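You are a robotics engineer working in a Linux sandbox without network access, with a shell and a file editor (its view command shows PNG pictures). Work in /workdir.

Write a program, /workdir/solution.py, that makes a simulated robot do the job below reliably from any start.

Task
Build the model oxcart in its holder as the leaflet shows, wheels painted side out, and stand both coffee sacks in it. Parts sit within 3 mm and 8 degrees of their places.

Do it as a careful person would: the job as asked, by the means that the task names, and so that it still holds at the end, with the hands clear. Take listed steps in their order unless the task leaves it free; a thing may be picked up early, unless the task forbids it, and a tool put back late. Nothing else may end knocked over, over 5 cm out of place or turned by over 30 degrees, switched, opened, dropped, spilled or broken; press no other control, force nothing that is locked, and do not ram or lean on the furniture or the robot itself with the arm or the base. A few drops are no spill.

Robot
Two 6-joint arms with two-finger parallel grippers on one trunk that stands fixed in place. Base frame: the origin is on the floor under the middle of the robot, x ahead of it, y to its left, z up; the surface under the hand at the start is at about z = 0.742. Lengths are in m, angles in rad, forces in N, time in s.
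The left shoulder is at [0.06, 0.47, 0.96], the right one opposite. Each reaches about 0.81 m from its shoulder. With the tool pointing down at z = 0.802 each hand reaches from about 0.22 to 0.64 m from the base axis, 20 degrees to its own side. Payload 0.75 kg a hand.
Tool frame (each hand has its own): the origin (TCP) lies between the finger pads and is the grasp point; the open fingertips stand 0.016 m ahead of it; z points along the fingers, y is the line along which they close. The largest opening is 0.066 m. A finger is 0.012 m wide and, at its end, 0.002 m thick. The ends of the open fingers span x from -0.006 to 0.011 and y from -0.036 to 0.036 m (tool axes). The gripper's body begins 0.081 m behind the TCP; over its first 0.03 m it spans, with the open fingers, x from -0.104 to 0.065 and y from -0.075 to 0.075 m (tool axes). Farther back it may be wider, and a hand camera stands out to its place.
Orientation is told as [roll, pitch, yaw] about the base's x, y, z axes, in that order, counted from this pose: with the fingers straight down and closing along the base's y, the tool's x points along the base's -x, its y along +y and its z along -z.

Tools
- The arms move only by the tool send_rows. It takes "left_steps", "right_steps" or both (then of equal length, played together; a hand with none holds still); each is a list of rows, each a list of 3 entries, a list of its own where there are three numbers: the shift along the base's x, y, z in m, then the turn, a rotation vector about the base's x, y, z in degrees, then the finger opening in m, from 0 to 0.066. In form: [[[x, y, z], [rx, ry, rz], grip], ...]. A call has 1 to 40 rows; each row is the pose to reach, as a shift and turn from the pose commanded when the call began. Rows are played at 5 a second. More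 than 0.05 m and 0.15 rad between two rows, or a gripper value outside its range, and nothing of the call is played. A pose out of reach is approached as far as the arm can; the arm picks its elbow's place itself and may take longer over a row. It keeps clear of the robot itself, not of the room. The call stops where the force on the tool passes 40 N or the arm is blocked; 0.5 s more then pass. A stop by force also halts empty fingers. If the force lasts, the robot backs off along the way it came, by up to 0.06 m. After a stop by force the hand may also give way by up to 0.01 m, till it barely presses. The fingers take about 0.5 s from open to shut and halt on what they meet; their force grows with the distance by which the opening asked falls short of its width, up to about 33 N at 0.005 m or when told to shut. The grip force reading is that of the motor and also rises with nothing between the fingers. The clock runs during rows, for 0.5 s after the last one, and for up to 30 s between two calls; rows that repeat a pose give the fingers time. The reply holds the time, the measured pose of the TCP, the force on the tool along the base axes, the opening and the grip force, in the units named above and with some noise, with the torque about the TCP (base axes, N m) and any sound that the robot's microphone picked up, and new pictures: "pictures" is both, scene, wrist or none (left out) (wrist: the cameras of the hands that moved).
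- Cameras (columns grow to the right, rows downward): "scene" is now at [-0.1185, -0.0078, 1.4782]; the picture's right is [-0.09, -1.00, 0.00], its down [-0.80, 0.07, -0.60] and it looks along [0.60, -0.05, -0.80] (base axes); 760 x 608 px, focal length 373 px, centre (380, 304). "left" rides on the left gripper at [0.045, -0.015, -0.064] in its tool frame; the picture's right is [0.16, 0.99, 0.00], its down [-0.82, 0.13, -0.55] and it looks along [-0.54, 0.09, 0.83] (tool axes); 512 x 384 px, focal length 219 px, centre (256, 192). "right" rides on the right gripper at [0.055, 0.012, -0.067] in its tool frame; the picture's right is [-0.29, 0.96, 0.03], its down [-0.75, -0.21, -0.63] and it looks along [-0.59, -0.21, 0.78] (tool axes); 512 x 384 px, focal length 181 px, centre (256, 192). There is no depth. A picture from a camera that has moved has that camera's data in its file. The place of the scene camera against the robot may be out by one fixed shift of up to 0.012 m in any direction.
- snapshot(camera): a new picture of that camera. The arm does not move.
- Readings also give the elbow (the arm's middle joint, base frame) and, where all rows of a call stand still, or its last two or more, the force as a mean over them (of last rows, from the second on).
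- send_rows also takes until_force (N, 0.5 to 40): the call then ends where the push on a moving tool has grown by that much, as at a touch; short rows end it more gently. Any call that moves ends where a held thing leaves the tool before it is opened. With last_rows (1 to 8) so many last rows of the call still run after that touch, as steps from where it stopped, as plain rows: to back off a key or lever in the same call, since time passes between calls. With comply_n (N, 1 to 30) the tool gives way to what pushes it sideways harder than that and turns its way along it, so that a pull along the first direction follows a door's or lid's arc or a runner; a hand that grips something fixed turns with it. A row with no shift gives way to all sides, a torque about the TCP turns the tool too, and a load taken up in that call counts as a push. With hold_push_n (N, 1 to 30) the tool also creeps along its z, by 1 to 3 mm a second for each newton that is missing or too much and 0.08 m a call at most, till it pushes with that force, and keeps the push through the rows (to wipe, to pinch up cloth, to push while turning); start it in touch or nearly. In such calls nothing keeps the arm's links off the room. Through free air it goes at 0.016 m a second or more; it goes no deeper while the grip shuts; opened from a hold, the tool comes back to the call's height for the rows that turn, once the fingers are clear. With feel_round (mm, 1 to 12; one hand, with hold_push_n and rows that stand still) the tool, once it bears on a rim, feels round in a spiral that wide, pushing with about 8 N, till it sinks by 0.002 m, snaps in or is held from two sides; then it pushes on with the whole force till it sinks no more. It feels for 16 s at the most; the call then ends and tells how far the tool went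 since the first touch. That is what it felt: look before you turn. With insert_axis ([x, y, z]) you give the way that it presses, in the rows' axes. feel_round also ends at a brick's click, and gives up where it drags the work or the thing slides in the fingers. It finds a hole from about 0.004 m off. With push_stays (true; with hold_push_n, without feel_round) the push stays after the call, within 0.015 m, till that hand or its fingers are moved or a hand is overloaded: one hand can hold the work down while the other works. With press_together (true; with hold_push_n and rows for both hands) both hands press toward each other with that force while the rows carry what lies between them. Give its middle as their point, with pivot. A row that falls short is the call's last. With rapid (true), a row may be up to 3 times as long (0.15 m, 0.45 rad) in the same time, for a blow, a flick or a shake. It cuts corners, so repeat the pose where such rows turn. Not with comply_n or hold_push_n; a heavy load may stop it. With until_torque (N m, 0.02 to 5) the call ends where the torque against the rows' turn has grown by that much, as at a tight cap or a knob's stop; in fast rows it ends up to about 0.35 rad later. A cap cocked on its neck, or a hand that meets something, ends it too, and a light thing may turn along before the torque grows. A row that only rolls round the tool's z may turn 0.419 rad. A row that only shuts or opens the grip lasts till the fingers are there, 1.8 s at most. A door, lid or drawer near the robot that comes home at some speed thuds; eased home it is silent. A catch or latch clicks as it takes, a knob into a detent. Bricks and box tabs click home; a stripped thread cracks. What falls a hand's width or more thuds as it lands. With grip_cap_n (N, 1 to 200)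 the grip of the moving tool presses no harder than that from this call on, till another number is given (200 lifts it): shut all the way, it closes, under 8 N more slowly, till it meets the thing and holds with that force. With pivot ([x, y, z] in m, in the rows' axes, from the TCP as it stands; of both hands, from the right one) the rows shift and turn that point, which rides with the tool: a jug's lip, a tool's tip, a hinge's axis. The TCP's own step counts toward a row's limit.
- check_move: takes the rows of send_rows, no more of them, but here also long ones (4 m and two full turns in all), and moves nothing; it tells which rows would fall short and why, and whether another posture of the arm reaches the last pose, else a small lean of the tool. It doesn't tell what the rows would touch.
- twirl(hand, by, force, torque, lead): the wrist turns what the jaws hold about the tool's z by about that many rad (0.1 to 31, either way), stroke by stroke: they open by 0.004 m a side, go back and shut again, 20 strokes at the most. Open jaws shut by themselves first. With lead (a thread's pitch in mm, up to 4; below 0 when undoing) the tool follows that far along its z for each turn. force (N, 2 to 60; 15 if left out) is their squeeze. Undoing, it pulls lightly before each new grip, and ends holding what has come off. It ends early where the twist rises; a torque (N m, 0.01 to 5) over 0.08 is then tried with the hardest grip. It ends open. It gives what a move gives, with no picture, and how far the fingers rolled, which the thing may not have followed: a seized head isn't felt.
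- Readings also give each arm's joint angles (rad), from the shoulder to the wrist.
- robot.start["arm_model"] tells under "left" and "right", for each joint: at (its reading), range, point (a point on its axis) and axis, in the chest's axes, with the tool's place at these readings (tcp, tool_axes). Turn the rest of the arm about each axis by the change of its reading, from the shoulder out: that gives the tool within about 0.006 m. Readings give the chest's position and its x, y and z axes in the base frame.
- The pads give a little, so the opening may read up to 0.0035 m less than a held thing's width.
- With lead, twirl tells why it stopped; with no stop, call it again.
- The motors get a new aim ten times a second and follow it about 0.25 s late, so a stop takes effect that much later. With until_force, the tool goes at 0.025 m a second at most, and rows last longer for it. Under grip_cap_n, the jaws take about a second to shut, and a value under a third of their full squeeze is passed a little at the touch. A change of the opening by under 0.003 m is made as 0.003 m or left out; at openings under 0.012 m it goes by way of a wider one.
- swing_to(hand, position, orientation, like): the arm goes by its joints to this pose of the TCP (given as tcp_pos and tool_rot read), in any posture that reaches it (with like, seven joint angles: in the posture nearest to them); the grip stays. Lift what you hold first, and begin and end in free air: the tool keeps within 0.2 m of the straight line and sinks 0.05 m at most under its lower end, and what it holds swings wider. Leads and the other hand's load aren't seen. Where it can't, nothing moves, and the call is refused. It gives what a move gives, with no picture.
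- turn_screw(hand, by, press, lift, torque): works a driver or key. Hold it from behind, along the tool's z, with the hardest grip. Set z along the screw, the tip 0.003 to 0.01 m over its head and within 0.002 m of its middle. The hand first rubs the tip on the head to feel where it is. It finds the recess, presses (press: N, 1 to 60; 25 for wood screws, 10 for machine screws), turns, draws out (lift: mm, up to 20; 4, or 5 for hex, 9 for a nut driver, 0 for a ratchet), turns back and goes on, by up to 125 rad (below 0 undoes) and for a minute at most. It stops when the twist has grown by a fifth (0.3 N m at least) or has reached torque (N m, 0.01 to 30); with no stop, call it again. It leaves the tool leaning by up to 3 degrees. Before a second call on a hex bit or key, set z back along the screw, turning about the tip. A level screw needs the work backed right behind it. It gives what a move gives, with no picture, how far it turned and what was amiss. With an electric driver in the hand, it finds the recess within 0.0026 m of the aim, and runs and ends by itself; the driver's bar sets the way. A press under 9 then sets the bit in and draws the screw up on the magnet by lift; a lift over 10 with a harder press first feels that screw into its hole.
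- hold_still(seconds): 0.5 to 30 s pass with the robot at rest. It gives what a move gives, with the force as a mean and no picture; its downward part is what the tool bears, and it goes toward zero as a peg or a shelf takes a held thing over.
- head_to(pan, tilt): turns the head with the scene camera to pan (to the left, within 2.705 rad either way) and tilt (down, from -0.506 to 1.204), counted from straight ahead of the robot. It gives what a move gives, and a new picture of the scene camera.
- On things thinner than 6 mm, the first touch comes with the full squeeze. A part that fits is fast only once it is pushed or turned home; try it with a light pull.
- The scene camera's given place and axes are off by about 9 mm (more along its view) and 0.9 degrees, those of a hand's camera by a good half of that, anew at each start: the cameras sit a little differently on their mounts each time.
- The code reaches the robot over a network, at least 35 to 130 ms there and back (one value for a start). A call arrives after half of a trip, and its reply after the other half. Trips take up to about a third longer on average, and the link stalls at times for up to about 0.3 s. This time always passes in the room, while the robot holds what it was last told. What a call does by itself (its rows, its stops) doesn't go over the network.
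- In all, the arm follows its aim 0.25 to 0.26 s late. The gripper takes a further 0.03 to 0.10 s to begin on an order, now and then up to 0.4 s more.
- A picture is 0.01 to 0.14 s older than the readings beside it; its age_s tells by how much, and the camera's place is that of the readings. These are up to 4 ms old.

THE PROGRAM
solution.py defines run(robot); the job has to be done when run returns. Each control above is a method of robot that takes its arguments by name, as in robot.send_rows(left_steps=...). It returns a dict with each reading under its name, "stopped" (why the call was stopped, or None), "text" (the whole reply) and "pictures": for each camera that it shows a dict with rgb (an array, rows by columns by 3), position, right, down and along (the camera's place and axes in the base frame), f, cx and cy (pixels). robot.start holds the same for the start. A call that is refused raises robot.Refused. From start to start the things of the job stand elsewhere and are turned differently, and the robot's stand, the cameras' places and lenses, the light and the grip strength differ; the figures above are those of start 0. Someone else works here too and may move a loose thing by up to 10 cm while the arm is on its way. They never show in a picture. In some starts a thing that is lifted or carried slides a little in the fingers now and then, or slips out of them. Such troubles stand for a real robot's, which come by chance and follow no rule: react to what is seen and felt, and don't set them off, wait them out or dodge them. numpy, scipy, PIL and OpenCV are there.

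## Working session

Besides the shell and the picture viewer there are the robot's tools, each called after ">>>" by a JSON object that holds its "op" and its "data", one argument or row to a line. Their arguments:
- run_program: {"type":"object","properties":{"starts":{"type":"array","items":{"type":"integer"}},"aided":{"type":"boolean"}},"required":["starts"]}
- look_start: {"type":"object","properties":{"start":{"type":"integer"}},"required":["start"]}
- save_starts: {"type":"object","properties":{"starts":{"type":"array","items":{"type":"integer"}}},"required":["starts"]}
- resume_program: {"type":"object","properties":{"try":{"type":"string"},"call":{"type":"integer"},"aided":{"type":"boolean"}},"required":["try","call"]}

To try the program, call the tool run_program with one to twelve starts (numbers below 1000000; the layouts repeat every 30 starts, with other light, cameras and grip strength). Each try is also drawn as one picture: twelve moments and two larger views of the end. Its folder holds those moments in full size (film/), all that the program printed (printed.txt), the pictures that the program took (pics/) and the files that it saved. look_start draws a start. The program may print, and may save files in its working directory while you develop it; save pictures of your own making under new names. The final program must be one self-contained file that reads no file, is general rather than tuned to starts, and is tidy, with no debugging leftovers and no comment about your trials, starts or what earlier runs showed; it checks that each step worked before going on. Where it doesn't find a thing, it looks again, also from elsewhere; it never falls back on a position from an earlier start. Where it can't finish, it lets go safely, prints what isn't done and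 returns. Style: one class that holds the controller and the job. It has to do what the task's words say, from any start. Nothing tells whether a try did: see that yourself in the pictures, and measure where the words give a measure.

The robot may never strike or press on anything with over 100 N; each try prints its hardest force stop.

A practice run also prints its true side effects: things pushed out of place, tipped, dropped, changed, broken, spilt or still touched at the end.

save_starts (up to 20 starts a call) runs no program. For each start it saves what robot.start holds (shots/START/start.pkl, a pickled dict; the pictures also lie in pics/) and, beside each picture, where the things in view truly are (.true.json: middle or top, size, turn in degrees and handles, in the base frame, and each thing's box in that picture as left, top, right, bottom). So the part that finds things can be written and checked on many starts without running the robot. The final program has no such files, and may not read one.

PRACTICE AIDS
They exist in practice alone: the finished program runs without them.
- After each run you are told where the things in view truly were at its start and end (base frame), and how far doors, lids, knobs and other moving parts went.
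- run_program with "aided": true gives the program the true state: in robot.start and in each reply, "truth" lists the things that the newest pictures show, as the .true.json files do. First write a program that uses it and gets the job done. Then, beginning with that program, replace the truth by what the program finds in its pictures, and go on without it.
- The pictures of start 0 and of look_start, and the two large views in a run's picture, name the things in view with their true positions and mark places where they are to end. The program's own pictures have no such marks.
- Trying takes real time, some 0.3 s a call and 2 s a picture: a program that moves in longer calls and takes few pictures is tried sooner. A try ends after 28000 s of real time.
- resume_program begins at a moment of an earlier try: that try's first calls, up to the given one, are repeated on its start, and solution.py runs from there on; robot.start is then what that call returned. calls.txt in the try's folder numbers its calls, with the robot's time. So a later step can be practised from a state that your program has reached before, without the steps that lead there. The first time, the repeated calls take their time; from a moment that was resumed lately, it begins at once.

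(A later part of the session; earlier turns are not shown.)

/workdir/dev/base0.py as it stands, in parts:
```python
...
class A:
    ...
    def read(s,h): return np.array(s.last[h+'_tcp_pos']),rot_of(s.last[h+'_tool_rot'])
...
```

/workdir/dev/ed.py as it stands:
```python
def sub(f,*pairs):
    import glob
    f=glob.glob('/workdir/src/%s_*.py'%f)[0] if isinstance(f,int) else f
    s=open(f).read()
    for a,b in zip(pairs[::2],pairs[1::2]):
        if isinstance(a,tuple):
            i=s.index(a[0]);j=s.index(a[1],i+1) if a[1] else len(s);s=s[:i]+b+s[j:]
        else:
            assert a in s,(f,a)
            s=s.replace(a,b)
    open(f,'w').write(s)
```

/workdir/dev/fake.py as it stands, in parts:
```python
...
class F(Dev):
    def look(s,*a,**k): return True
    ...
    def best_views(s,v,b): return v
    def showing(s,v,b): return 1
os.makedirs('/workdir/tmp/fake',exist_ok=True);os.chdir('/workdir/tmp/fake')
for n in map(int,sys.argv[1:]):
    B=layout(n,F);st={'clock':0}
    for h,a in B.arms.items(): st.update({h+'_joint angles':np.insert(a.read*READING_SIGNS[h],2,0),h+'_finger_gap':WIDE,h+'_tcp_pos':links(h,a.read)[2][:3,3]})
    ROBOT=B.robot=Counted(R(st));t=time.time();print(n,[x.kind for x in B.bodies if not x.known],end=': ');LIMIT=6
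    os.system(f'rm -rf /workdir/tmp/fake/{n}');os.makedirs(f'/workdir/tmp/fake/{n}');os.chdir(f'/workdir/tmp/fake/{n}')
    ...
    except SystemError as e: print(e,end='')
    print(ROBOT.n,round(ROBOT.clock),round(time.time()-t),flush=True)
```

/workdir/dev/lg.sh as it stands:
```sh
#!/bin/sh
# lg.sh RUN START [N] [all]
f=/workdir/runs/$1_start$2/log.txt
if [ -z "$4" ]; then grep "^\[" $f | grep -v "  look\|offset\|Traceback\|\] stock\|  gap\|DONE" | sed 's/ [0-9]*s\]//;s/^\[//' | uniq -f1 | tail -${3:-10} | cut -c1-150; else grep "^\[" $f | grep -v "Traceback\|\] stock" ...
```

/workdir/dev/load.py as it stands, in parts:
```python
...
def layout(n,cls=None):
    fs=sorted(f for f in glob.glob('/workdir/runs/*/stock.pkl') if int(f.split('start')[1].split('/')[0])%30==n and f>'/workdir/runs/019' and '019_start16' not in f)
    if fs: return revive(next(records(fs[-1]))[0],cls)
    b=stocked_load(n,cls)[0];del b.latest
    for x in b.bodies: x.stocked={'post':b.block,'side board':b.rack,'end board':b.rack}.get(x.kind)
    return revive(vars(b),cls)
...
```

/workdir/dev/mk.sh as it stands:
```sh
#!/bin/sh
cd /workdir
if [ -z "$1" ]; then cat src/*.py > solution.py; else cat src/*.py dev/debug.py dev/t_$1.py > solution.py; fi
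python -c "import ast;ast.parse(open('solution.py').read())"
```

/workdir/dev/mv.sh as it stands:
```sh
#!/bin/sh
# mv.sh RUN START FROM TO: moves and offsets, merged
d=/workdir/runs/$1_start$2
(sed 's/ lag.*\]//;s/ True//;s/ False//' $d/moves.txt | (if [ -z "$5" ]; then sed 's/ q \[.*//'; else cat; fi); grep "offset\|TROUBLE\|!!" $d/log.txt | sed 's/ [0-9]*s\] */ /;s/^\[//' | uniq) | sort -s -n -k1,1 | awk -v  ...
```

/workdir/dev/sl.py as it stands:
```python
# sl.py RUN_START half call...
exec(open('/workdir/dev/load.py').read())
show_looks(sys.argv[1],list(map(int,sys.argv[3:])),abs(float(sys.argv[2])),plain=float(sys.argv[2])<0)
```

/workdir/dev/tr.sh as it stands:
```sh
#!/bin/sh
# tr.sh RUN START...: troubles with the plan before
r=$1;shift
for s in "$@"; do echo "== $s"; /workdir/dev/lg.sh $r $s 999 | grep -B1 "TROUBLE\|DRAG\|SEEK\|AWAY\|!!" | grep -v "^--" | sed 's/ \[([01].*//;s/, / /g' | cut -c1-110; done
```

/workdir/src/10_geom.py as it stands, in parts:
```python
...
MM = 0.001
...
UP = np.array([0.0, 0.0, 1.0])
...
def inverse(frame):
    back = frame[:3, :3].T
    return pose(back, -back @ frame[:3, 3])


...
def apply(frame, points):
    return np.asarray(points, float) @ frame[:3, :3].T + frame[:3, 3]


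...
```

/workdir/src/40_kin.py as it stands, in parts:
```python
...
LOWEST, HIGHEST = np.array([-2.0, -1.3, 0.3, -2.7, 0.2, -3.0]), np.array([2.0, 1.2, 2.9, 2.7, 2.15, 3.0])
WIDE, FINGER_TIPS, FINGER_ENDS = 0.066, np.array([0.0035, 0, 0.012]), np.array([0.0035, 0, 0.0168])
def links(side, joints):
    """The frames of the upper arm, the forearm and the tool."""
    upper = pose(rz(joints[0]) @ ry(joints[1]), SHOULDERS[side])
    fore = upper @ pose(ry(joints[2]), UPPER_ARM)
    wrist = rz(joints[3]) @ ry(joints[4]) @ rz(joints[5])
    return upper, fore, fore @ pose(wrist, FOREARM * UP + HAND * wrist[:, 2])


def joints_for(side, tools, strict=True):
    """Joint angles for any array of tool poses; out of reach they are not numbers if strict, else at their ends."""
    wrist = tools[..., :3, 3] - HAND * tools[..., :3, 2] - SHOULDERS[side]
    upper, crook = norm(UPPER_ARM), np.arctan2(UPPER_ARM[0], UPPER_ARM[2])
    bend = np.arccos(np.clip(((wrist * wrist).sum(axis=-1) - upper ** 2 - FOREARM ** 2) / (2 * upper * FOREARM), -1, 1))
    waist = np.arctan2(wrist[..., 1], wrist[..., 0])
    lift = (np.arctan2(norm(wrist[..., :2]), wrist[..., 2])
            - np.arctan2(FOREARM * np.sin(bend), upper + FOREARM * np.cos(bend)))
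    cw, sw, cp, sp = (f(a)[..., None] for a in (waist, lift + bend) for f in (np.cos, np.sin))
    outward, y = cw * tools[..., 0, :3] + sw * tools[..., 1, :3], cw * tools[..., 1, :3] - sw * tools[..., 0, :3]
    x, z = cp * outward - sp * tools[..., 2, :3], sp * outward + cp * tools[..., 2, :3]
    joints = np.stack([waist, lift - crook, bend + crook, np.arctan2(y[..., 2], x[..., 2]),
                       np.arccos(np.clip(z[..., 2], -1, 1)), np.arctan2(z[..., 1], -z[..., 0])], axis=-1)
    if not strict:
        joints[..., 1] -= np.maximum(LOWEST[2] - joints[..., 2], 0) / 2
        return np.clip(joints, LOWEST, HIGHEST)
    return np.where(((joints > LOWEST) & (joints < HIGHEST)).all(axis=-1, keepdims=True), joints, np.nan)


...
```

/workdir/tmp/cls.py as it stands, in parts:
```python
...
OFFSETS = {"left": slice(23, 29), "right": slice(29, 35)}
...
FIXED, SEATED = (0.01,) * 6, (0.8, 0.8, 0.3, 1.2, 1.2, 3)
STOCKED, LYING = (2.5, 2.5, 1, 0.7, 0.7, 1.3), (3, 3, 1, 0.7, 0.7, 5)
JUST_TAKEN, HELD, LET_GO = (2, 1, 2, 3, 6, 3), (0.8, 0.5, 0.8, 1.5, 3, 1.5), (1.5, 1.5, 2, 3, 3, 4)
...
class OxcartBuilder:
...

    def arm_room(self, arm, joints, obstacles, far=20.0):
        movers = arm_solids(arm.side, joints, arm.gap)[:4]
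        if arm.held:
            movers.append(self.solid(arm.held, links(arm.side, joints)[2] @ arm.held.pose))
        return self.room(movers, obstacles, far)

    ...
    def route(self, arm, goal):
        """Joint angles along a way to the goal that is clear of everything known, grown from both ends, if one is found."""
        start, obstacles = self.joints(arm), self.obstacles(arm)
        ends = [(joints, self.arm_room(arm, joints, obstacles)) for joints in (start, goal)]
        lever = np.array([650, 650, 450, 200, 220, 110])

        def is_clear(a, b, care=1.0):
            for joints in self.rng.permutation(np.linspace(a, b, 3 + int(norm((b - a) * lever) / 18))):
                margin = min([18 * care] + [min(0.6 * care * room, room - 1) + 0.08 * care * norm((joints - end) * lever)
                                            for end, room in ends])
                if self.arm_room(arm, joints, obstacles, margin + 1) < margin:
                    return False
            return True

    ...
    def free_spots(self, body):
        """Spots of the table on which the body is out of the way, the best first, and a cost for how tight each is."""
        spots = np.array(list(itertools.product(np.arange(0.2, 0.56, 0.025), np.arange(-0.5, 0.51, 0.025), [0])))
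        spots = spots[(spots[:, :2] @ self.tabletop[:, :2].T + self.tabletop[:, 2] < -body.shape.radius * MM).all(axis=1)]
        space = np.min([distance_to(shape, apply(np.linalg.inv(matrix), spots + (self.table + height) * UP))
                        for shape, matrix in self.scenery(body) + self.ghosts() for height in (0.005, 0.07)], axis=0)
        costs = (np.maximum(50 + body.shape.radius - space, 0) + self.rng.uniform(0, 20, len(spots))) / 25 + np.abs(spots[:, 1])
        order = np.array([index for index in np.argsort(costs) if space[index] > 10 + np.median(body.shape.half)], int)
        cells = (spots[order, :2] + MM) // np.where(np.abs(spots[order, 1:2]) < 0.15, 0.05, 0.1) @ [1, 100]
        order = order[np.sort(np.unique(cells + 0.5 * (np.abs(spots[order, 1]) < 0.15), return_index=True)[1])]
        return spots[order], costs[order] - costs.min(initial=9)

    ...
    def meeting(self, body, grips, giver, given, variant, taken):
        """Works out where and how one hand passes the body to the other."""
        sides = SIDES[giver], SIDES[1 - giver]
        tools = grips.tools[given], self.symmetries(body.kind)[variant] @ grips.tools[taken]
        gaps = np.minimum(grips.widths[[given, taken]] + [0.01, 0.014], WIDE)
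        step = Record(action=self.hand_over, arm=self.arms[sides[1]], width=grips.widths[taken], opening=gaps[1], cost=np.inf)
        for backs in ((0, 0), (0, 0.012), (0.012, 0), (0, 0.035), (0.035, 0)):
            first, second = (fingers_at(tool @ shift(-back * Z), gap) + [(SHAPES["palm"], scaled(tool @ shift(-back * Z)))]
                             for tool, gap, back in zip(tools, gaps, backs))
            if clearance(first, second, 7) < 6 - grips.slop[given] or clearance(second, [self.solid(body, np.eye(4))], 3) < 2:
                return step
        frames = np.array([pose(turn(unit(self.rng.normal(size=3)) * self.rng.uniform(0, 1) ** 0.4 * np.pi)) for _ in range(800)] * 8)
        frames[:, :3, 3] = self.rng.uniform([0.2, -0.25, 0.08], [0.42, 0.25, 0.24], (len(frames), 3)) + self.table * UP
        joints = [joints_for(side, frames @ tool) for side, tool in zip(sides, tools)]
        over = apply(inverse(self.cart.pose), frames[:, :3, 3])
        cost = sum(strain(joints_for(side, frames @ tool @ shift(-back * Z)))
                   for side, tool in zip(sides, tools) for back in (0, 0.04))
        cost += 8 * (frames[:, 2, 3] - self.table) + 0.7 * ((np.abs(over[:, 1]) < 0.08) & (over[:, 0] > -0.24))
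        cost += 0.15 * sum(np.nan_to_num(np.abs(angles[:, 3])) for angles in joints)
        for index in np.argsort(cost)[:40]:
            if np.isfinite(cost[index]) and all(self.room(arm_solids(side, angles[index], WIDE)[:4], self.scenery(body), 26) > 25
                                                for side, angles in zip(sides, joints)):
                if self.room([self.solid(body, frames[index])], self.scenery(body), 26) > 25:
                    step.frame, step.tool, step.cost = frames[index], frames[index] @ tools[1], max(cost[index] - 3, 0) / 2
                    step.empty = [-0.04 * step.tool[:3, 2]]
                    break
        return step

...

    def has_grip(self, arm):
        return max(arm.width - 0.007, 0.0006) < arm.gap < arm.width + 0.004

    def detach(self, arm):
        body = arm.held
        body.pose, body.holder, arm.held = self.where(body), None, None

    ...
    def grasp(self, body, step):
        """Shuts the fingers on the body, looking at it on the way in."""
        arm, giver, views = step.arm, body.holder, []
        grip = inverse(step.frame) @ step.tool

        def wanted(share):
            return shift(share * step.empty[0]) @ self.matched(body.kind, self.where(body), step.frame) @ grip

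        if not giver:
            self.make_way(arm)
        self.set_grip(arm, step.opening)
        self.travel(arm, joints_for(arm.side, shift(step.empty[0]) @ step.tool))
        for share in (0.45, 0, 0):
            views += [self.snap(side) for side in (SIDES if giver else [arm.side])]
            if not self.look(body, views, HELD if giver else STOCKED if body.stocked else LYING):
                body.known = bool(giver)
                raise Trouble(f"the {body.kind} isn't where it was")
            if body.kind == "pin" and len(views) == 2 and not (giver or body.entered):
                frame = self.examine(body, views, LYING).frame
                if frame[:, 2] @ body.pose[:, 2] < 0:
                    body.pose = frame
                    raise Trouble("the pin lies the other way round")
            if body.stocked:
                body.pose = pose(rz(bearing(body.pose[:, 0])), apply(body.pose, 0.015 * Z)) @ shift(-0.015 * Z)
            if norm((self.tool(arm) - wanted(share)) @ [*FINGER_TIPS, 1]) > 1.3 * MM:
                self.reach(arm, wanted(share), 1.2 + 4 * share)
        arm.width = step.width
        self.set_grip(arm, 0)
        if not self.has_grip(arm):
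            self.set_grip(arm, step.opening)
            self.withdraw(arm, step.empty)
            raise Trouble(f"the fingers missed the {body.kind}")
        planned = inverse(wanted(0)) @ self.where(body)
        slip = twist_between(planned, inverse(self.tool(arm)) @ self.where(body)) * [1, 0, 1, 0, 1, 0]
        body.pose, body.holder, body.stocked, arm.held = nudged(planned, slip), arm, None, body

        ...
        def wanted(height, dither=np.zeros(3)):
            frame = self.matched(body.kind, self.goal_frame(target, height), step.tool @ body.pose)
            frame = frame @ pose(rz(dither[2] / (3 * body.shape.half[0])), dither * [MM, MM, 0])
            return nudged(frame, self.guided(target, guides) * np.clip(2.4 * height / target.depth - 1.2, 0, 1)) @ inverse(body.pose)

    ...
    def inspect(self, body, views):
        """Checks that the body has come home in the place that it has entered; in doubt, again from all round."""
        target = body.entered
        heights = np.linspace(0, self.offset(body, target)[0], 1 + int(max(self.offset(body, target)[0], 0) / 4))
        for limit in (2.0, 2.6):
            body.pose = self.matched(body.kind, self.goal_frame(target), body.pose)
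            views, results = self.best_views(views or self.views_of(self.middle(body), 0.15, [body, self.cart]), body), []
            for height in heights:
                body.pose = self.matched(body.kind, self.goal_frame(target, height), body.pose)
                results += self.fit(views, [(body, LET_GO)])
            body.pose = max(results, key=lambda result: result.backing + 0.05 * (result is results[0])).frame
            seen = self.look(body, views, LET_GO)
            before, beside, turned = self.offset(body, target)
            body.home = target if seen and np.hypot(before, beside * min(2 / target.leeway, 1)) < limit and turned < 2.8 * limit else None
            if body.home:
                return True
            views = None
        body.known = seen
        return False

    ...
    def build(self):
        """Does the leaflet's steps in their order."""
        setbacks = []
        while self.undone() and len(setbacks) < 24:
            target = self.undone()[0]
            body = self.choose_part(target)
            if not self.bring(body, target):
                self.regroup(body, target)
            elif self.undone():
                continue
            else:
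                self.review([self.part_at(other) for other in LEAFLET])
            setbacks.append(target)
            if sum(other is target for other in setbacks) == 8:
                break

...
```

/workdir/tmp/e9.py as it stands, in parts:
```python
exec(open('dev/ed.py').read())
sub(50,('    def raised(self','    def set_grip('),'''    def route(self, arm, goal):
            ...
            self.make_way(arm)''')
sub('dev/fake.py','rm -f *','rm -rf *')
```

View /workdir/tmp/m.png

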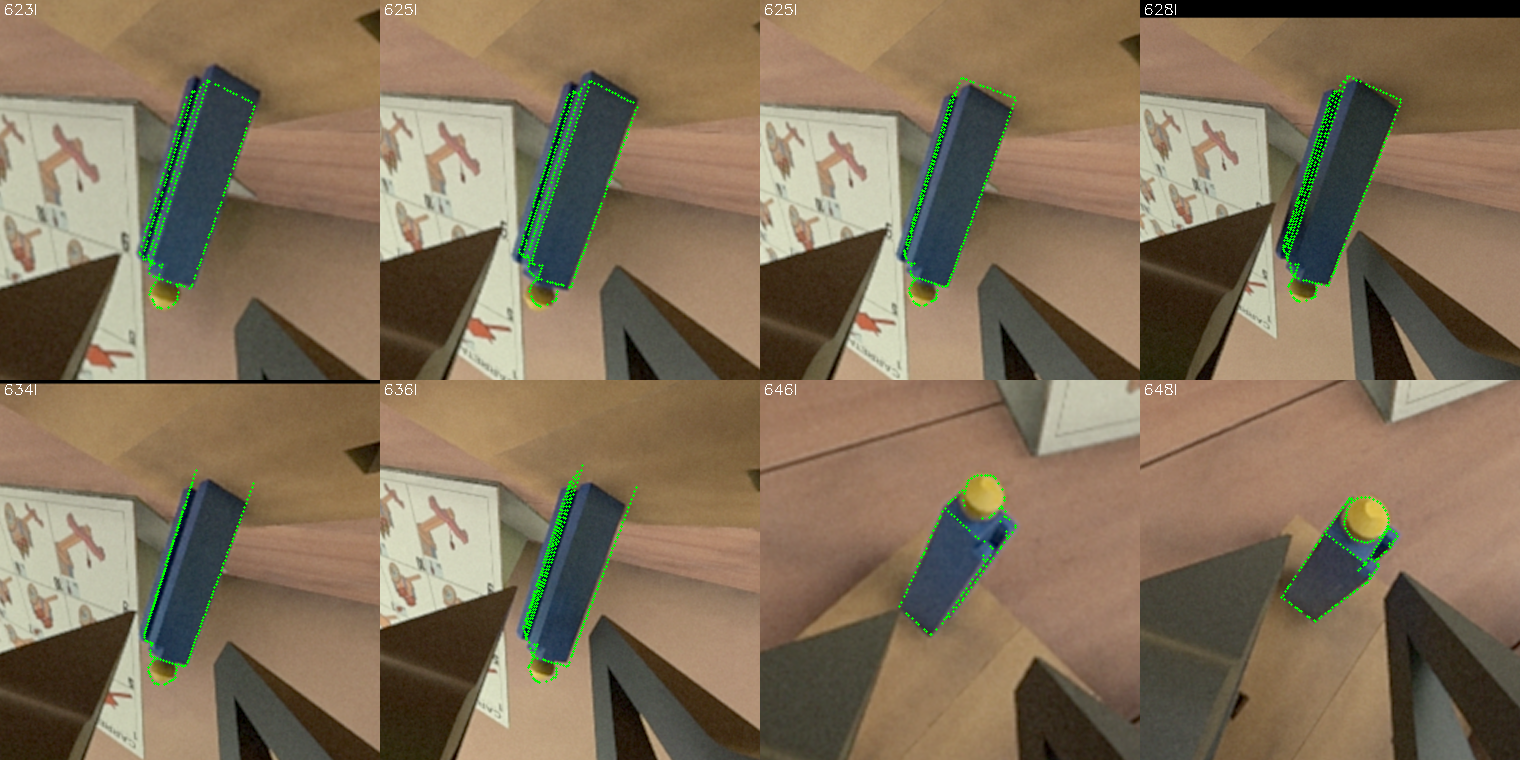

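```bash
cd /workdir && cp -r src src_bak6 && cat > tmp/e.py <<'E'
exec(open('dev/ed.py').read())
sub('dev/fake.py','''    def showing(s,v,b): return 1
''','''    def showing(s,v,b): return 1
    def play(s,arm,aims):
        if arm.held: CARRY.extend(apply(links(arm.side,q+s.tuning[OFFSETS[arm.side]])[2]@arm.held.pose,arm.held.shape.middle*s.mm) for q in aims)
        super().play(arm,aims)
    def hand_over(s,*a): print('h',end='');super().hand_over(*a)
''',"B=layout(n,F);","CARRY=[];B=layout(n,F);",
"    print(ROBOT.n,round(ROBOT.clock)","    C=np.array(CARRY);o=(C[:,:2]@B.tabletop[:,:2].T+B.tabletop[:,2])[:,B.tabletop[:,0]<-.6].max(1);print('| rows',len(C),'out',[int((o>k).sum()) for k in (-.04,0,.03)],'high',int((C[:,2]>B.table+.22).sum()),end=' ')\n    print(ROBOT.n,round(ROBOT.clock)")
E
python tmp/e.py; export OPENBLAS_NUM_THREADS=1; (python dev/fake.py 28 25 26 3 2>&1 | tail -4 | cut -c1-300) & (python dev/fake.py 27 29 0 8 2>&1 | tail -4 | cut -c1-300); wait
```

```text
28 []: co~ co~ wh (drag)wh co co pi pi po hhhpo po po si si en en yo pi sa sa | rows 1750 out [66, 0, 0] high 122 457 1340 84
25 []: (drag)co~ pi~ pi~ wh wh co co pi pi po po po po hsi si en en yo pi sa sa | rows 1622 out [106, 19, 7] high 72 429 1210 89
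26 []: wh wh co co pi pi po hhpo po po hsi si hen en yo pi sa sa | rows 1559 out [202, 83, 47] high 87 419 1214 59
3 []: co~ pi~ pi~ wh wh co co pi pi po hpo po po si si hen en yo pi sa sa | rows 1560 out [161, 27, 9] high 95 430 1206 66
27 []: pi~ wh wh co co pi pi hhpo po po po si si hhen en yo pi sa sa | rows 1473 out [152, 34, 21] high 76 432 1214 63
29 []: (drag)co~ co~ pi~ (drag)wh wh co co pi pi po po po po si si en en yo pi sa sa | rows 1658 out [130, 4, 1] high 155 432 1239 102
0 []: co~ pi~ wh wh co co pi pi po hpo po po si si en en yo pi sa sa | rows 1548 out [135, 7, 0] high 86 415 1190 58
8 []: (drag)yo~ co~ hwh wh co co pi pi po hpo po po si si en en yo pi sa sa | rows 1475 out [138, 16, 5] high 36 426 1183 106
```

```bash
cd /workdir && dev/tr.sh 028 115 116 117 119 121 150 | cut -c1-130
```

```text
== 115
67 DRAG collar dR-33 [487.2 36.9 733.3] [12.2 -68.9 0.0]
93 SEEK collar True ([496.4 -28.9 732.9] [-0.0 -0.0 1.0]) []
417 PLAN 6 post  pL11>fL11 [460.3 482.6 757.1]
425 TROUBLE the post's grooves lie otherwise
481 PLAN 7 post  fL26 [484.9 432.8 793.9]
488 TROUBLE the post's grooves lie otherwise
720 PLAN 11 side board  pR55>fR55 [413.6 -113.3 740.7]
731 TROUBLE risen [0.86 0.7 ] 2
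736 TROUBLE risen [0.86 0.68] 2
741 TROUBLE risen [0.87 0.72] 2
745 TROUBLE the side board sticks in the rack
761 SEEK side board True ([414.2 -111.5 741.4] [-0.0 -0.0 1.0])
== 116
271 PLAN 5 pin  pL-33!3>lL-33>pR11>fR-79d4 [682.9 164.9 752.8]
275 TROUBLE the pin isn't where it was
283 SEEK pin True ([695.4 112.0 753.2] [-0.3 1.0 -0.0])
337 PLAN 6 post  pL-45>fL-44!3 [631.2 336.7 771.1]
351 TROUBLE risen [0.68 0.37] 2
356   risen [0.42 0.92] 2
357 TROUBLE the post's grooves lie otherwise
361 PLAN 6 post  hR-70>hL-74>fL55 [624.0 340.8 801.1]
369 TROUBLE the post's grooves lie otherwise
443 PLAN 7 post  pL22>hR54>hL-49>fL-55 [572.3 208.5 771.5]
448 TROUBLE the post isn't where it was
455 SEEK post True ([593.3 206.7 771.9] [-0.0 -0.0 1.0])
== 117
132 PLAN 1 wheel  fR-48 [372.0 -142.5 773.0]
133 !! send_rows stopped in row 7 (right hand): the held thing left the tool; the commanded pose is now the me
135 TROUBLE stopped in row 7 (right hand): the held thing left the tool; the commanded pose is now the measure
152 SEEK wheel True ([375.4 -137.7 741.0] [0.0 0.0 1.0])
806 PLAN 14 yoke  pL0>fL0 [375.0 309.6 740.0]
810 TROUBLE the yoke isn't where it was
817 SEEK yoke True ([362.2 372.2 740.7] [0.0 -0.0 1.0])
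== 119
67 DRAG collar dR-55 [433.4 17.2 755.5] [-19.1 -108.3 0.0]
93 SEEK collar True ([428.7 5.1 766.2] [0.0 -1.0 0.0])
122 PLAN 2 collar aside pL0>lL0>pL22>fL-69 [302.0 15.2 747.7]
126 TROUBLE the collar isn't where it was
142 SEEK collar True ([301.9 14.4 747.4] [-0.0 -0.0 1.0])
180 PLAN 0 wheel  pL11>fL-79 [395.6 201.1 746.7]
180 DRAG block dL30 [625.3 252.9 747.6] [-2.6 36.9 0.0]
202 SEEK block True ([624.7 270.6 748.3] [-0.0 -0.0 1.0])
213 PLAN 0 wheel  fL-69 [396.4 201.6 778.6]
262 TROUBLE the wheel isn't in its place
290 PLAN 1 wheel  pR44>fR-46 [363.9 -113.2 747.0]
294 TROUBLE the wheel isn't where it was
310 SEEK wheel True ([337.4 -167.0 746.3] [-0.0 0.0 1.0])
751 PLAN 10 side board  fR-66d24 [340.7 191.7 839.5]
793 TROUBLE the side board isn't in its place
794 FAILED side board
808 SEEK side board True ([517.7 69.7 845.6] [-0.0 -0.0 1.0])
885 PLAN 11 side board  fL-57 [264.2 -174.6 837.3]
937 TROUBLE the side board isn't in its place
937 FAILED side board
951 SEEK side board True ([516.4 -13.3 840.8] [0.0 -0.0 1.0])
1181 PLAN 16 sack  fR44 [477.0 -445.8 783.2]
1224 TROUBLE the sack isn't in its place
== 121
127 SEEK pin True ([320.3 288.7 737.7] [0.6 0.8 -0.0])
138 PLAN 2 collar aside lL-4>pL33>fL-57 [475.2 205.0 764.8]
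145 DRAG sweep collar [572.0 -7.3 732.3] [-9.0 117.1 -0.0]
145 PLAN -1 yoke  pL22>sL-68 [579.1 278.5 731.8]
148 TROUBLE the yoke isn't where it was
155 SEEK yoke True ([660.8 227.9 732.0] [-0.0 -0.0 1.0])
155 PLAN -1 yoke  pL33>hR74>hL-74>sL-68 [660.8 227.9 732.0]
166 TROUBLE the fingers missed the yoke
167 PLAN -1 yoke  pL-33>hR79>hL-83>sL-68 [662.6 227.8 732.8]
170 TROUBLE the yoke isn't where it was
170 FAILED yoke
170 TROUBLE the yoke doesn't get to the collar
170 TROUBLE no way to reach the collar
170 FAILED collar
170 DRAG collar dR-34 [572.0 -7.3 732.3] [19.2 -16.1 0.0]
199 SEEK collar True ([585.8 -18.1 732.5] [-0.0 -0.0 1.0]) []
234 PLAN 0 wheel  fL-57 [317.0 121.4 764.0]
278 TROUBLE the wheel isn't in its place
308 PLAN 1 wheel  pR22>fR-69 [361.1 -223.9 731.5]
308 DRAG rack dR27!8 [492.8 -143.2 732.8] [-7.8 -36.2 0.0]
336 SEEK rack True ([492.3 -166.1 732.9] [-0.0 0.0 1.0])
901 PLAN 13 end board  fR19 [500.3 -225.5 776.8]
951 SEEK yoke True ([640.1 221.8 732.2] [-0.0 0.0 1.0])
1070 PLAN 17 sack  fR22 [317.4 -336.1 767.7]
1113 TROUBLE the sack isn't in its place
== 150
296 PLAN 5 pin  pL33>lL33>pR33>fR-57d4 [518.1 197.8 748.1]
300 TROUBLE the pin isn't where it was
316 SEEK pin True ([479.1 253.2 748.0] [0.8 -0.6 0.0])
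```

```bash
cd /workdir && cat > tmp/e.py <<'E'
exec(open('dev/ed.py').read())
sub(50,'STOCKED, LYING = (2.5, 2.5, 1, 0.7, 0.7, 1.3)','IN_BLOCK, LYING = (1.5, 1.5, 1, 0.7, 0.7, 1)',
'''        """Joint angles along a way to the goal that is clear of everything known, grown from both ends, if one is found."""
''','''        """Joint angles along a clear way to the goal that keeps a load over the table, grown from both ends."""
''','''        def is_clear(a, b, care=1.0):
''','''        def overhang(joints):
            return self.overhang(apply(links(arm.side, joints)[2], FINGER_TIPS)) if arm.held else 0

        def is_clear(a, b, care=1.0):
            if max(map(overhang, np.linspace(a, b, 12))) > max(0, overhang(start), overhang(goal)) + 0.01 + (1 - care) ** 2:
                return False
''','''    def arm_room(self''','''    def overhang(self, points):
        """How far points lie beyond the part of the table that is sure to be there."""
        return (points[..., :2] @ self.tabletop[:, :2].T + self.tabletop[:, 2]).max(axis=-1)

    def arm_room(self''')
sub(40,'return np.clip(joints, LOWEST, HIGHEST)','return np.clip(joints, LOWEST - [0, 0, 0, 0, 0.1, 0], HIGHEST)')
sub(70,'''spots[(spots[:, :2] @ self.tabletop[:, :2].T + self.tabletop[:, 2] < -body.shape.radius * MM).all(axis=1)]''','spots[self.overhang(spots) < -body.shape.radius * MM]',
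'''self.rng.uniform([0.2, -0.25, 0.08], [0.42, 0.25, 0.24], (len(frames), 3)) + self.table * UP
''','''self.rng.uniform([0.26, -0.25, 0.08], [0.5, 0.25, 0.22], (len(frames), 3)) + self.table * UP
        frames = frames[self.overhang(frames[:, :3, 3]) < -0.02]
''','''        cost += 0.15 * sum(np.nan''','''        cost += 25 * np.maximum(self.overhang(frames[:, :3, 3]) + 0.11, 0)
        cost += 0.15 * sum(np.nan''')
sub(75,'''        arm, giver, views = step.arm, body.holder, []
        grip = inverse(step.frame) @ step.tool
''','''        arm, giver, first, views = step.arm, body.holder, body.pose, []
        grip = inverse(step.frame) @ step.tool
        doubt = HELD if giver else IN_BLOCK if body.stocked and body.kind == "post" else LYING
''','''            if not self.look(body, views, HELD if giver else STOCKED if body.stocked else LYING):
''','''            if body.stocked:
                body.pose = first
            if not self.look(body, views, doubt):
''')
E
python tmp/e.py; export OPENBLAS_NUM_THREADS=1; (python dev/fake.py 28 25 26 3 2>&1 | tail -4 | cut -c1-300) & (python dev/fake.py 27 29 0 8 2>&1 | tail -4 | cut -c1-300); wait
```

```text
28 []: co~ co~ wh (drag)wh co co pi pi po hhhpo po po si si en en yo pi sa sa | rows 1744 out [66, 0, 0] high 126 457 1342 81
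25 []: (drag)co~ pi~ pi~ wh wh co co pi pi po po po po hsi si en en yo pi sa sa | rows 1607 out [98, 4, 0] high 69 430 1208 83
26 []: wh wh co co pi pi po hhpo po po hsi si hen en yo pi sa sa | rows 1549 out [102, 0, 0] high 67 424 1235 54
3 []: co~ pi~ pi~ wh wh co co pi pi po hpo po po si si hen en yo pi sa sa | rows 1579 out [129, 2, 0] high 180 428 1201 65
27 []: pi~ wh wh co co pi pi hhpo po po po si si hhen en yo pi sa sa | rows 1426 out [80, 0, 0] high 72 435 1214 60
29 []: (drag)co~ co~ pi~ (drag)wh wh co co pi pi po po po po si si en en yo pi sa sa | rows 1683 out [133, 1, 0] high 131 437 1244 85
0 []: co~ pi~ wh wh co co pi pi po hpo po po si si en en yo pi sa sa | rows 1560 out [135, 7, 0] high 107 412 1182 56
8 []: (drag)yo~ co~ hwh wh co co pi pi po hpo po po si si en en yo pi sa sa | rows 1471 out [117, 10, 0] high 44 426 1165 104
```

```bash
cd /workdir && dev/lg.sh 028 121 155 170 | cut -c1-150; dev/mv.sh 028 121 155 167 | grep -v "TROUBLE\|PLAN"| cut -c1-150; dev/lg.sh 028 121 1130 1400 | grep -v "look\|sag" | grep -B3 -A1 "PLAN\|TROUBLE\|REVIEW" | cut -c1-150; grep -n yoke src/25_models.py;  python dev/sl.py 028_121 80 158 160 165 170
```

```text
155 SEEK yoke True ([660.8 227.9 732.0] [-0.0 -0.0 1.0]) [(0.95 339) (0.46 381) (0.46 333) (0.35 289) (0.34 404)]
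155 PLAN -1 yoke  pL33>hR74>hL-74>sL-68 [660.8 227.9 732.0]
158 look yoke 1.00/0.87 lY129:1.0 lC132:0.5 d [1.1 0.2 -0.3 0.1 -0.4 -0.0] w [1.1 0.2 -0.3]
160 look yoke 1.00/0.83 lY129:1.0 lC132:0.5 lY144:1.0 lC38:0.5 d [0.4 -0.4 0.4 -0.3 0.3 -0.2] w [0.4 -0.4 0.4]
163 look yoke 0.98/0.81 lY129:1.0 lC134:0.5 lY144:1.0 lC38:0.5 lY167:1.0 lC0:0.0 d [0.3 -0.0 0.6 -0.1 0.2 -0.1] w [0.3 -0.0 0.6]
164 gap 14.2 of 29.7
166 TROUBLE the fingers missed the yoke
167 PLAN -1 yoke  pL-33>hR79>hL-83>sL-68 [662.6 227.8 732.8]
170 look yoke 0.11/0.04 lY405:0.1 lC2:0.0 d [0.0 0.0 0.0 0.0 0.0 0.0] w [0.0 0.0 0.0]
170 TROUBLE the yoke isn't where it was
170 FAILED yoke
170 TROUBLE the yoke doesn't get to the collar
170 TROUBLE no way to reach the collar
170 TROUBLE no way to reach the collar
170 FAILED collar
170 DRAG collar dR-34 [572.0 -7.3 732.3] [19.2 -16.1 0.0]
157 l - go [108.5 -19.2 -67.9] err [-0.1 0.5 1.1]
159 l - 0.008 go [8.1 -10.0 -19.8] err [-1.2 -0.6 1.0]
161 l - 0.008 go [7.3 -7.3 -16.0] err [1.5 -0.0 1.8]
162 l - 0.008 go [-1.5 0.0 -1.8] err [0.3 -0.5 -0.1]
166 l - 0.008 go [-13.1 17.5 33.5] err [-1.1 0.6 -3.3]
167 l - 0.008 go [-1.3 1.7 3.2] err [-2.2 0.3 -5.1]
1151 offset [1.4 1.2 0.5]
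1151 offset [1.8 0.2 0.4]
1151 DONE sack
1151 REVIEW
1166 offset [0.2 0.7 0.3]
--
1310 offset [2.5 0.6 0.3]
1324 offset [1.5 1.2 0.3]
1324 offset [0.4 3.6 7.9]
1324 PLAN 5 pin  pR16>fR11d4 [467.8 -50.5 793.0]
1335 gap 9.7 of 10.58
1337 PLAN 5 pin  fR6d4 [469.1 -48.2 828.6]
1348 offset [19.6 1.2 0.3]
--
1365 offset [6.1 1.6 0.1]
1365 offset [1.1 1.0 4.3]
1365 DONE pin
1365 REVIEW
1380 offset [0.7 0.7 0.9]
44:def yoke_shape():
62:    "cart": cart_shape(), "wheel": wheel_shape(), "post": post_shape(), "yoke": yoke_shape(),
```

View /workdir/tmp/m.png

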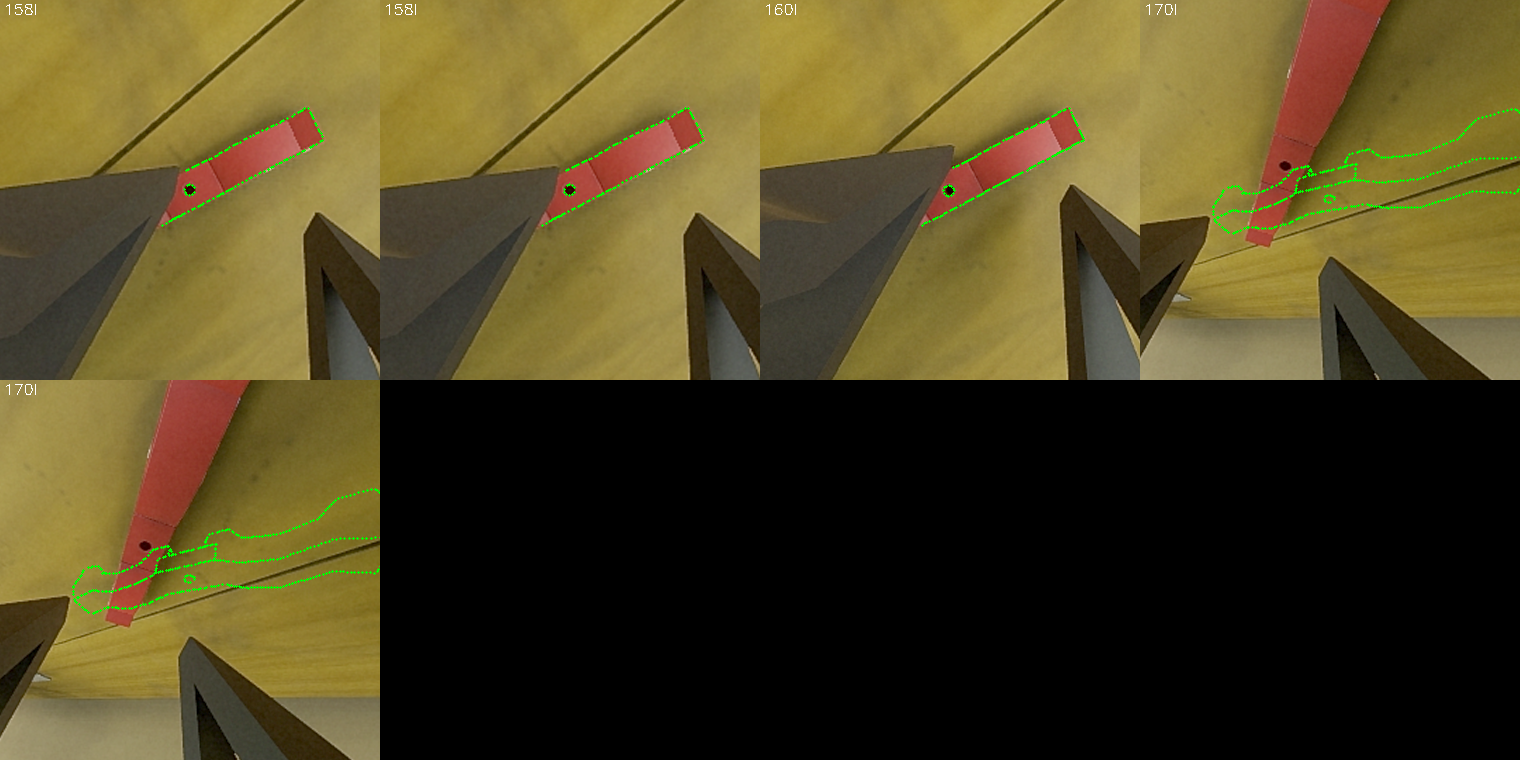

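```bash
cd /workdir && cat > tmp/e.py <<'E'
exec(open('dev/ed.py').read())
sub(75,('    def has_grip','    def detach'),'',
'''        if not self.has_grip(arm):
''','''        least = 0.008 if body.kind == "yoke" else max(step.width - 0.007, 0.0006)
        if not least < arm.gap < step.width + 0.004:
''','''        planned = inverse(wanted(0))''','''        arm.width = min(step.width, arm.gap + 0.002)
        planned = inverse(wanted(0))''',
'''        target = body.entered
        heights''','''        target, body.home = body.entered, None
        heights''',
'''            body.home = target if seen and np.hypot(before, beside * min(2 / target.leeway, 1)) < limit and turned < 2.8 * limit else None
            if body.home:
                return True
''','''            miss = np.hypot(before, beside * min(2 / target.leeway, 1))
            if seen and max(miss, turned / (4.5 if body.kind == "pin" else 2.8)) < limit:
                body.home = target
                return True
''')
sub(80,'''            if sum(other is target for other in setbacks) == 8:
''','''            if sum(other is target for other in setbacks) == 8 or body.setbacks > 2 and not body.known:
''')
E
python tmp/e.py; grep -n has_grip src/*; dev/mk.sh job; OPENBLAS_NUM_THREADS=1 python dev/fake.py 8 | cut -c1-200
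```

```text
8 []: (drag)yo~ co~ hwh wh co co pi pi po hpo po po si si en en yo pi sa sa | rows 1471 out [117, 10, 0] high 44 426 1165 120
```

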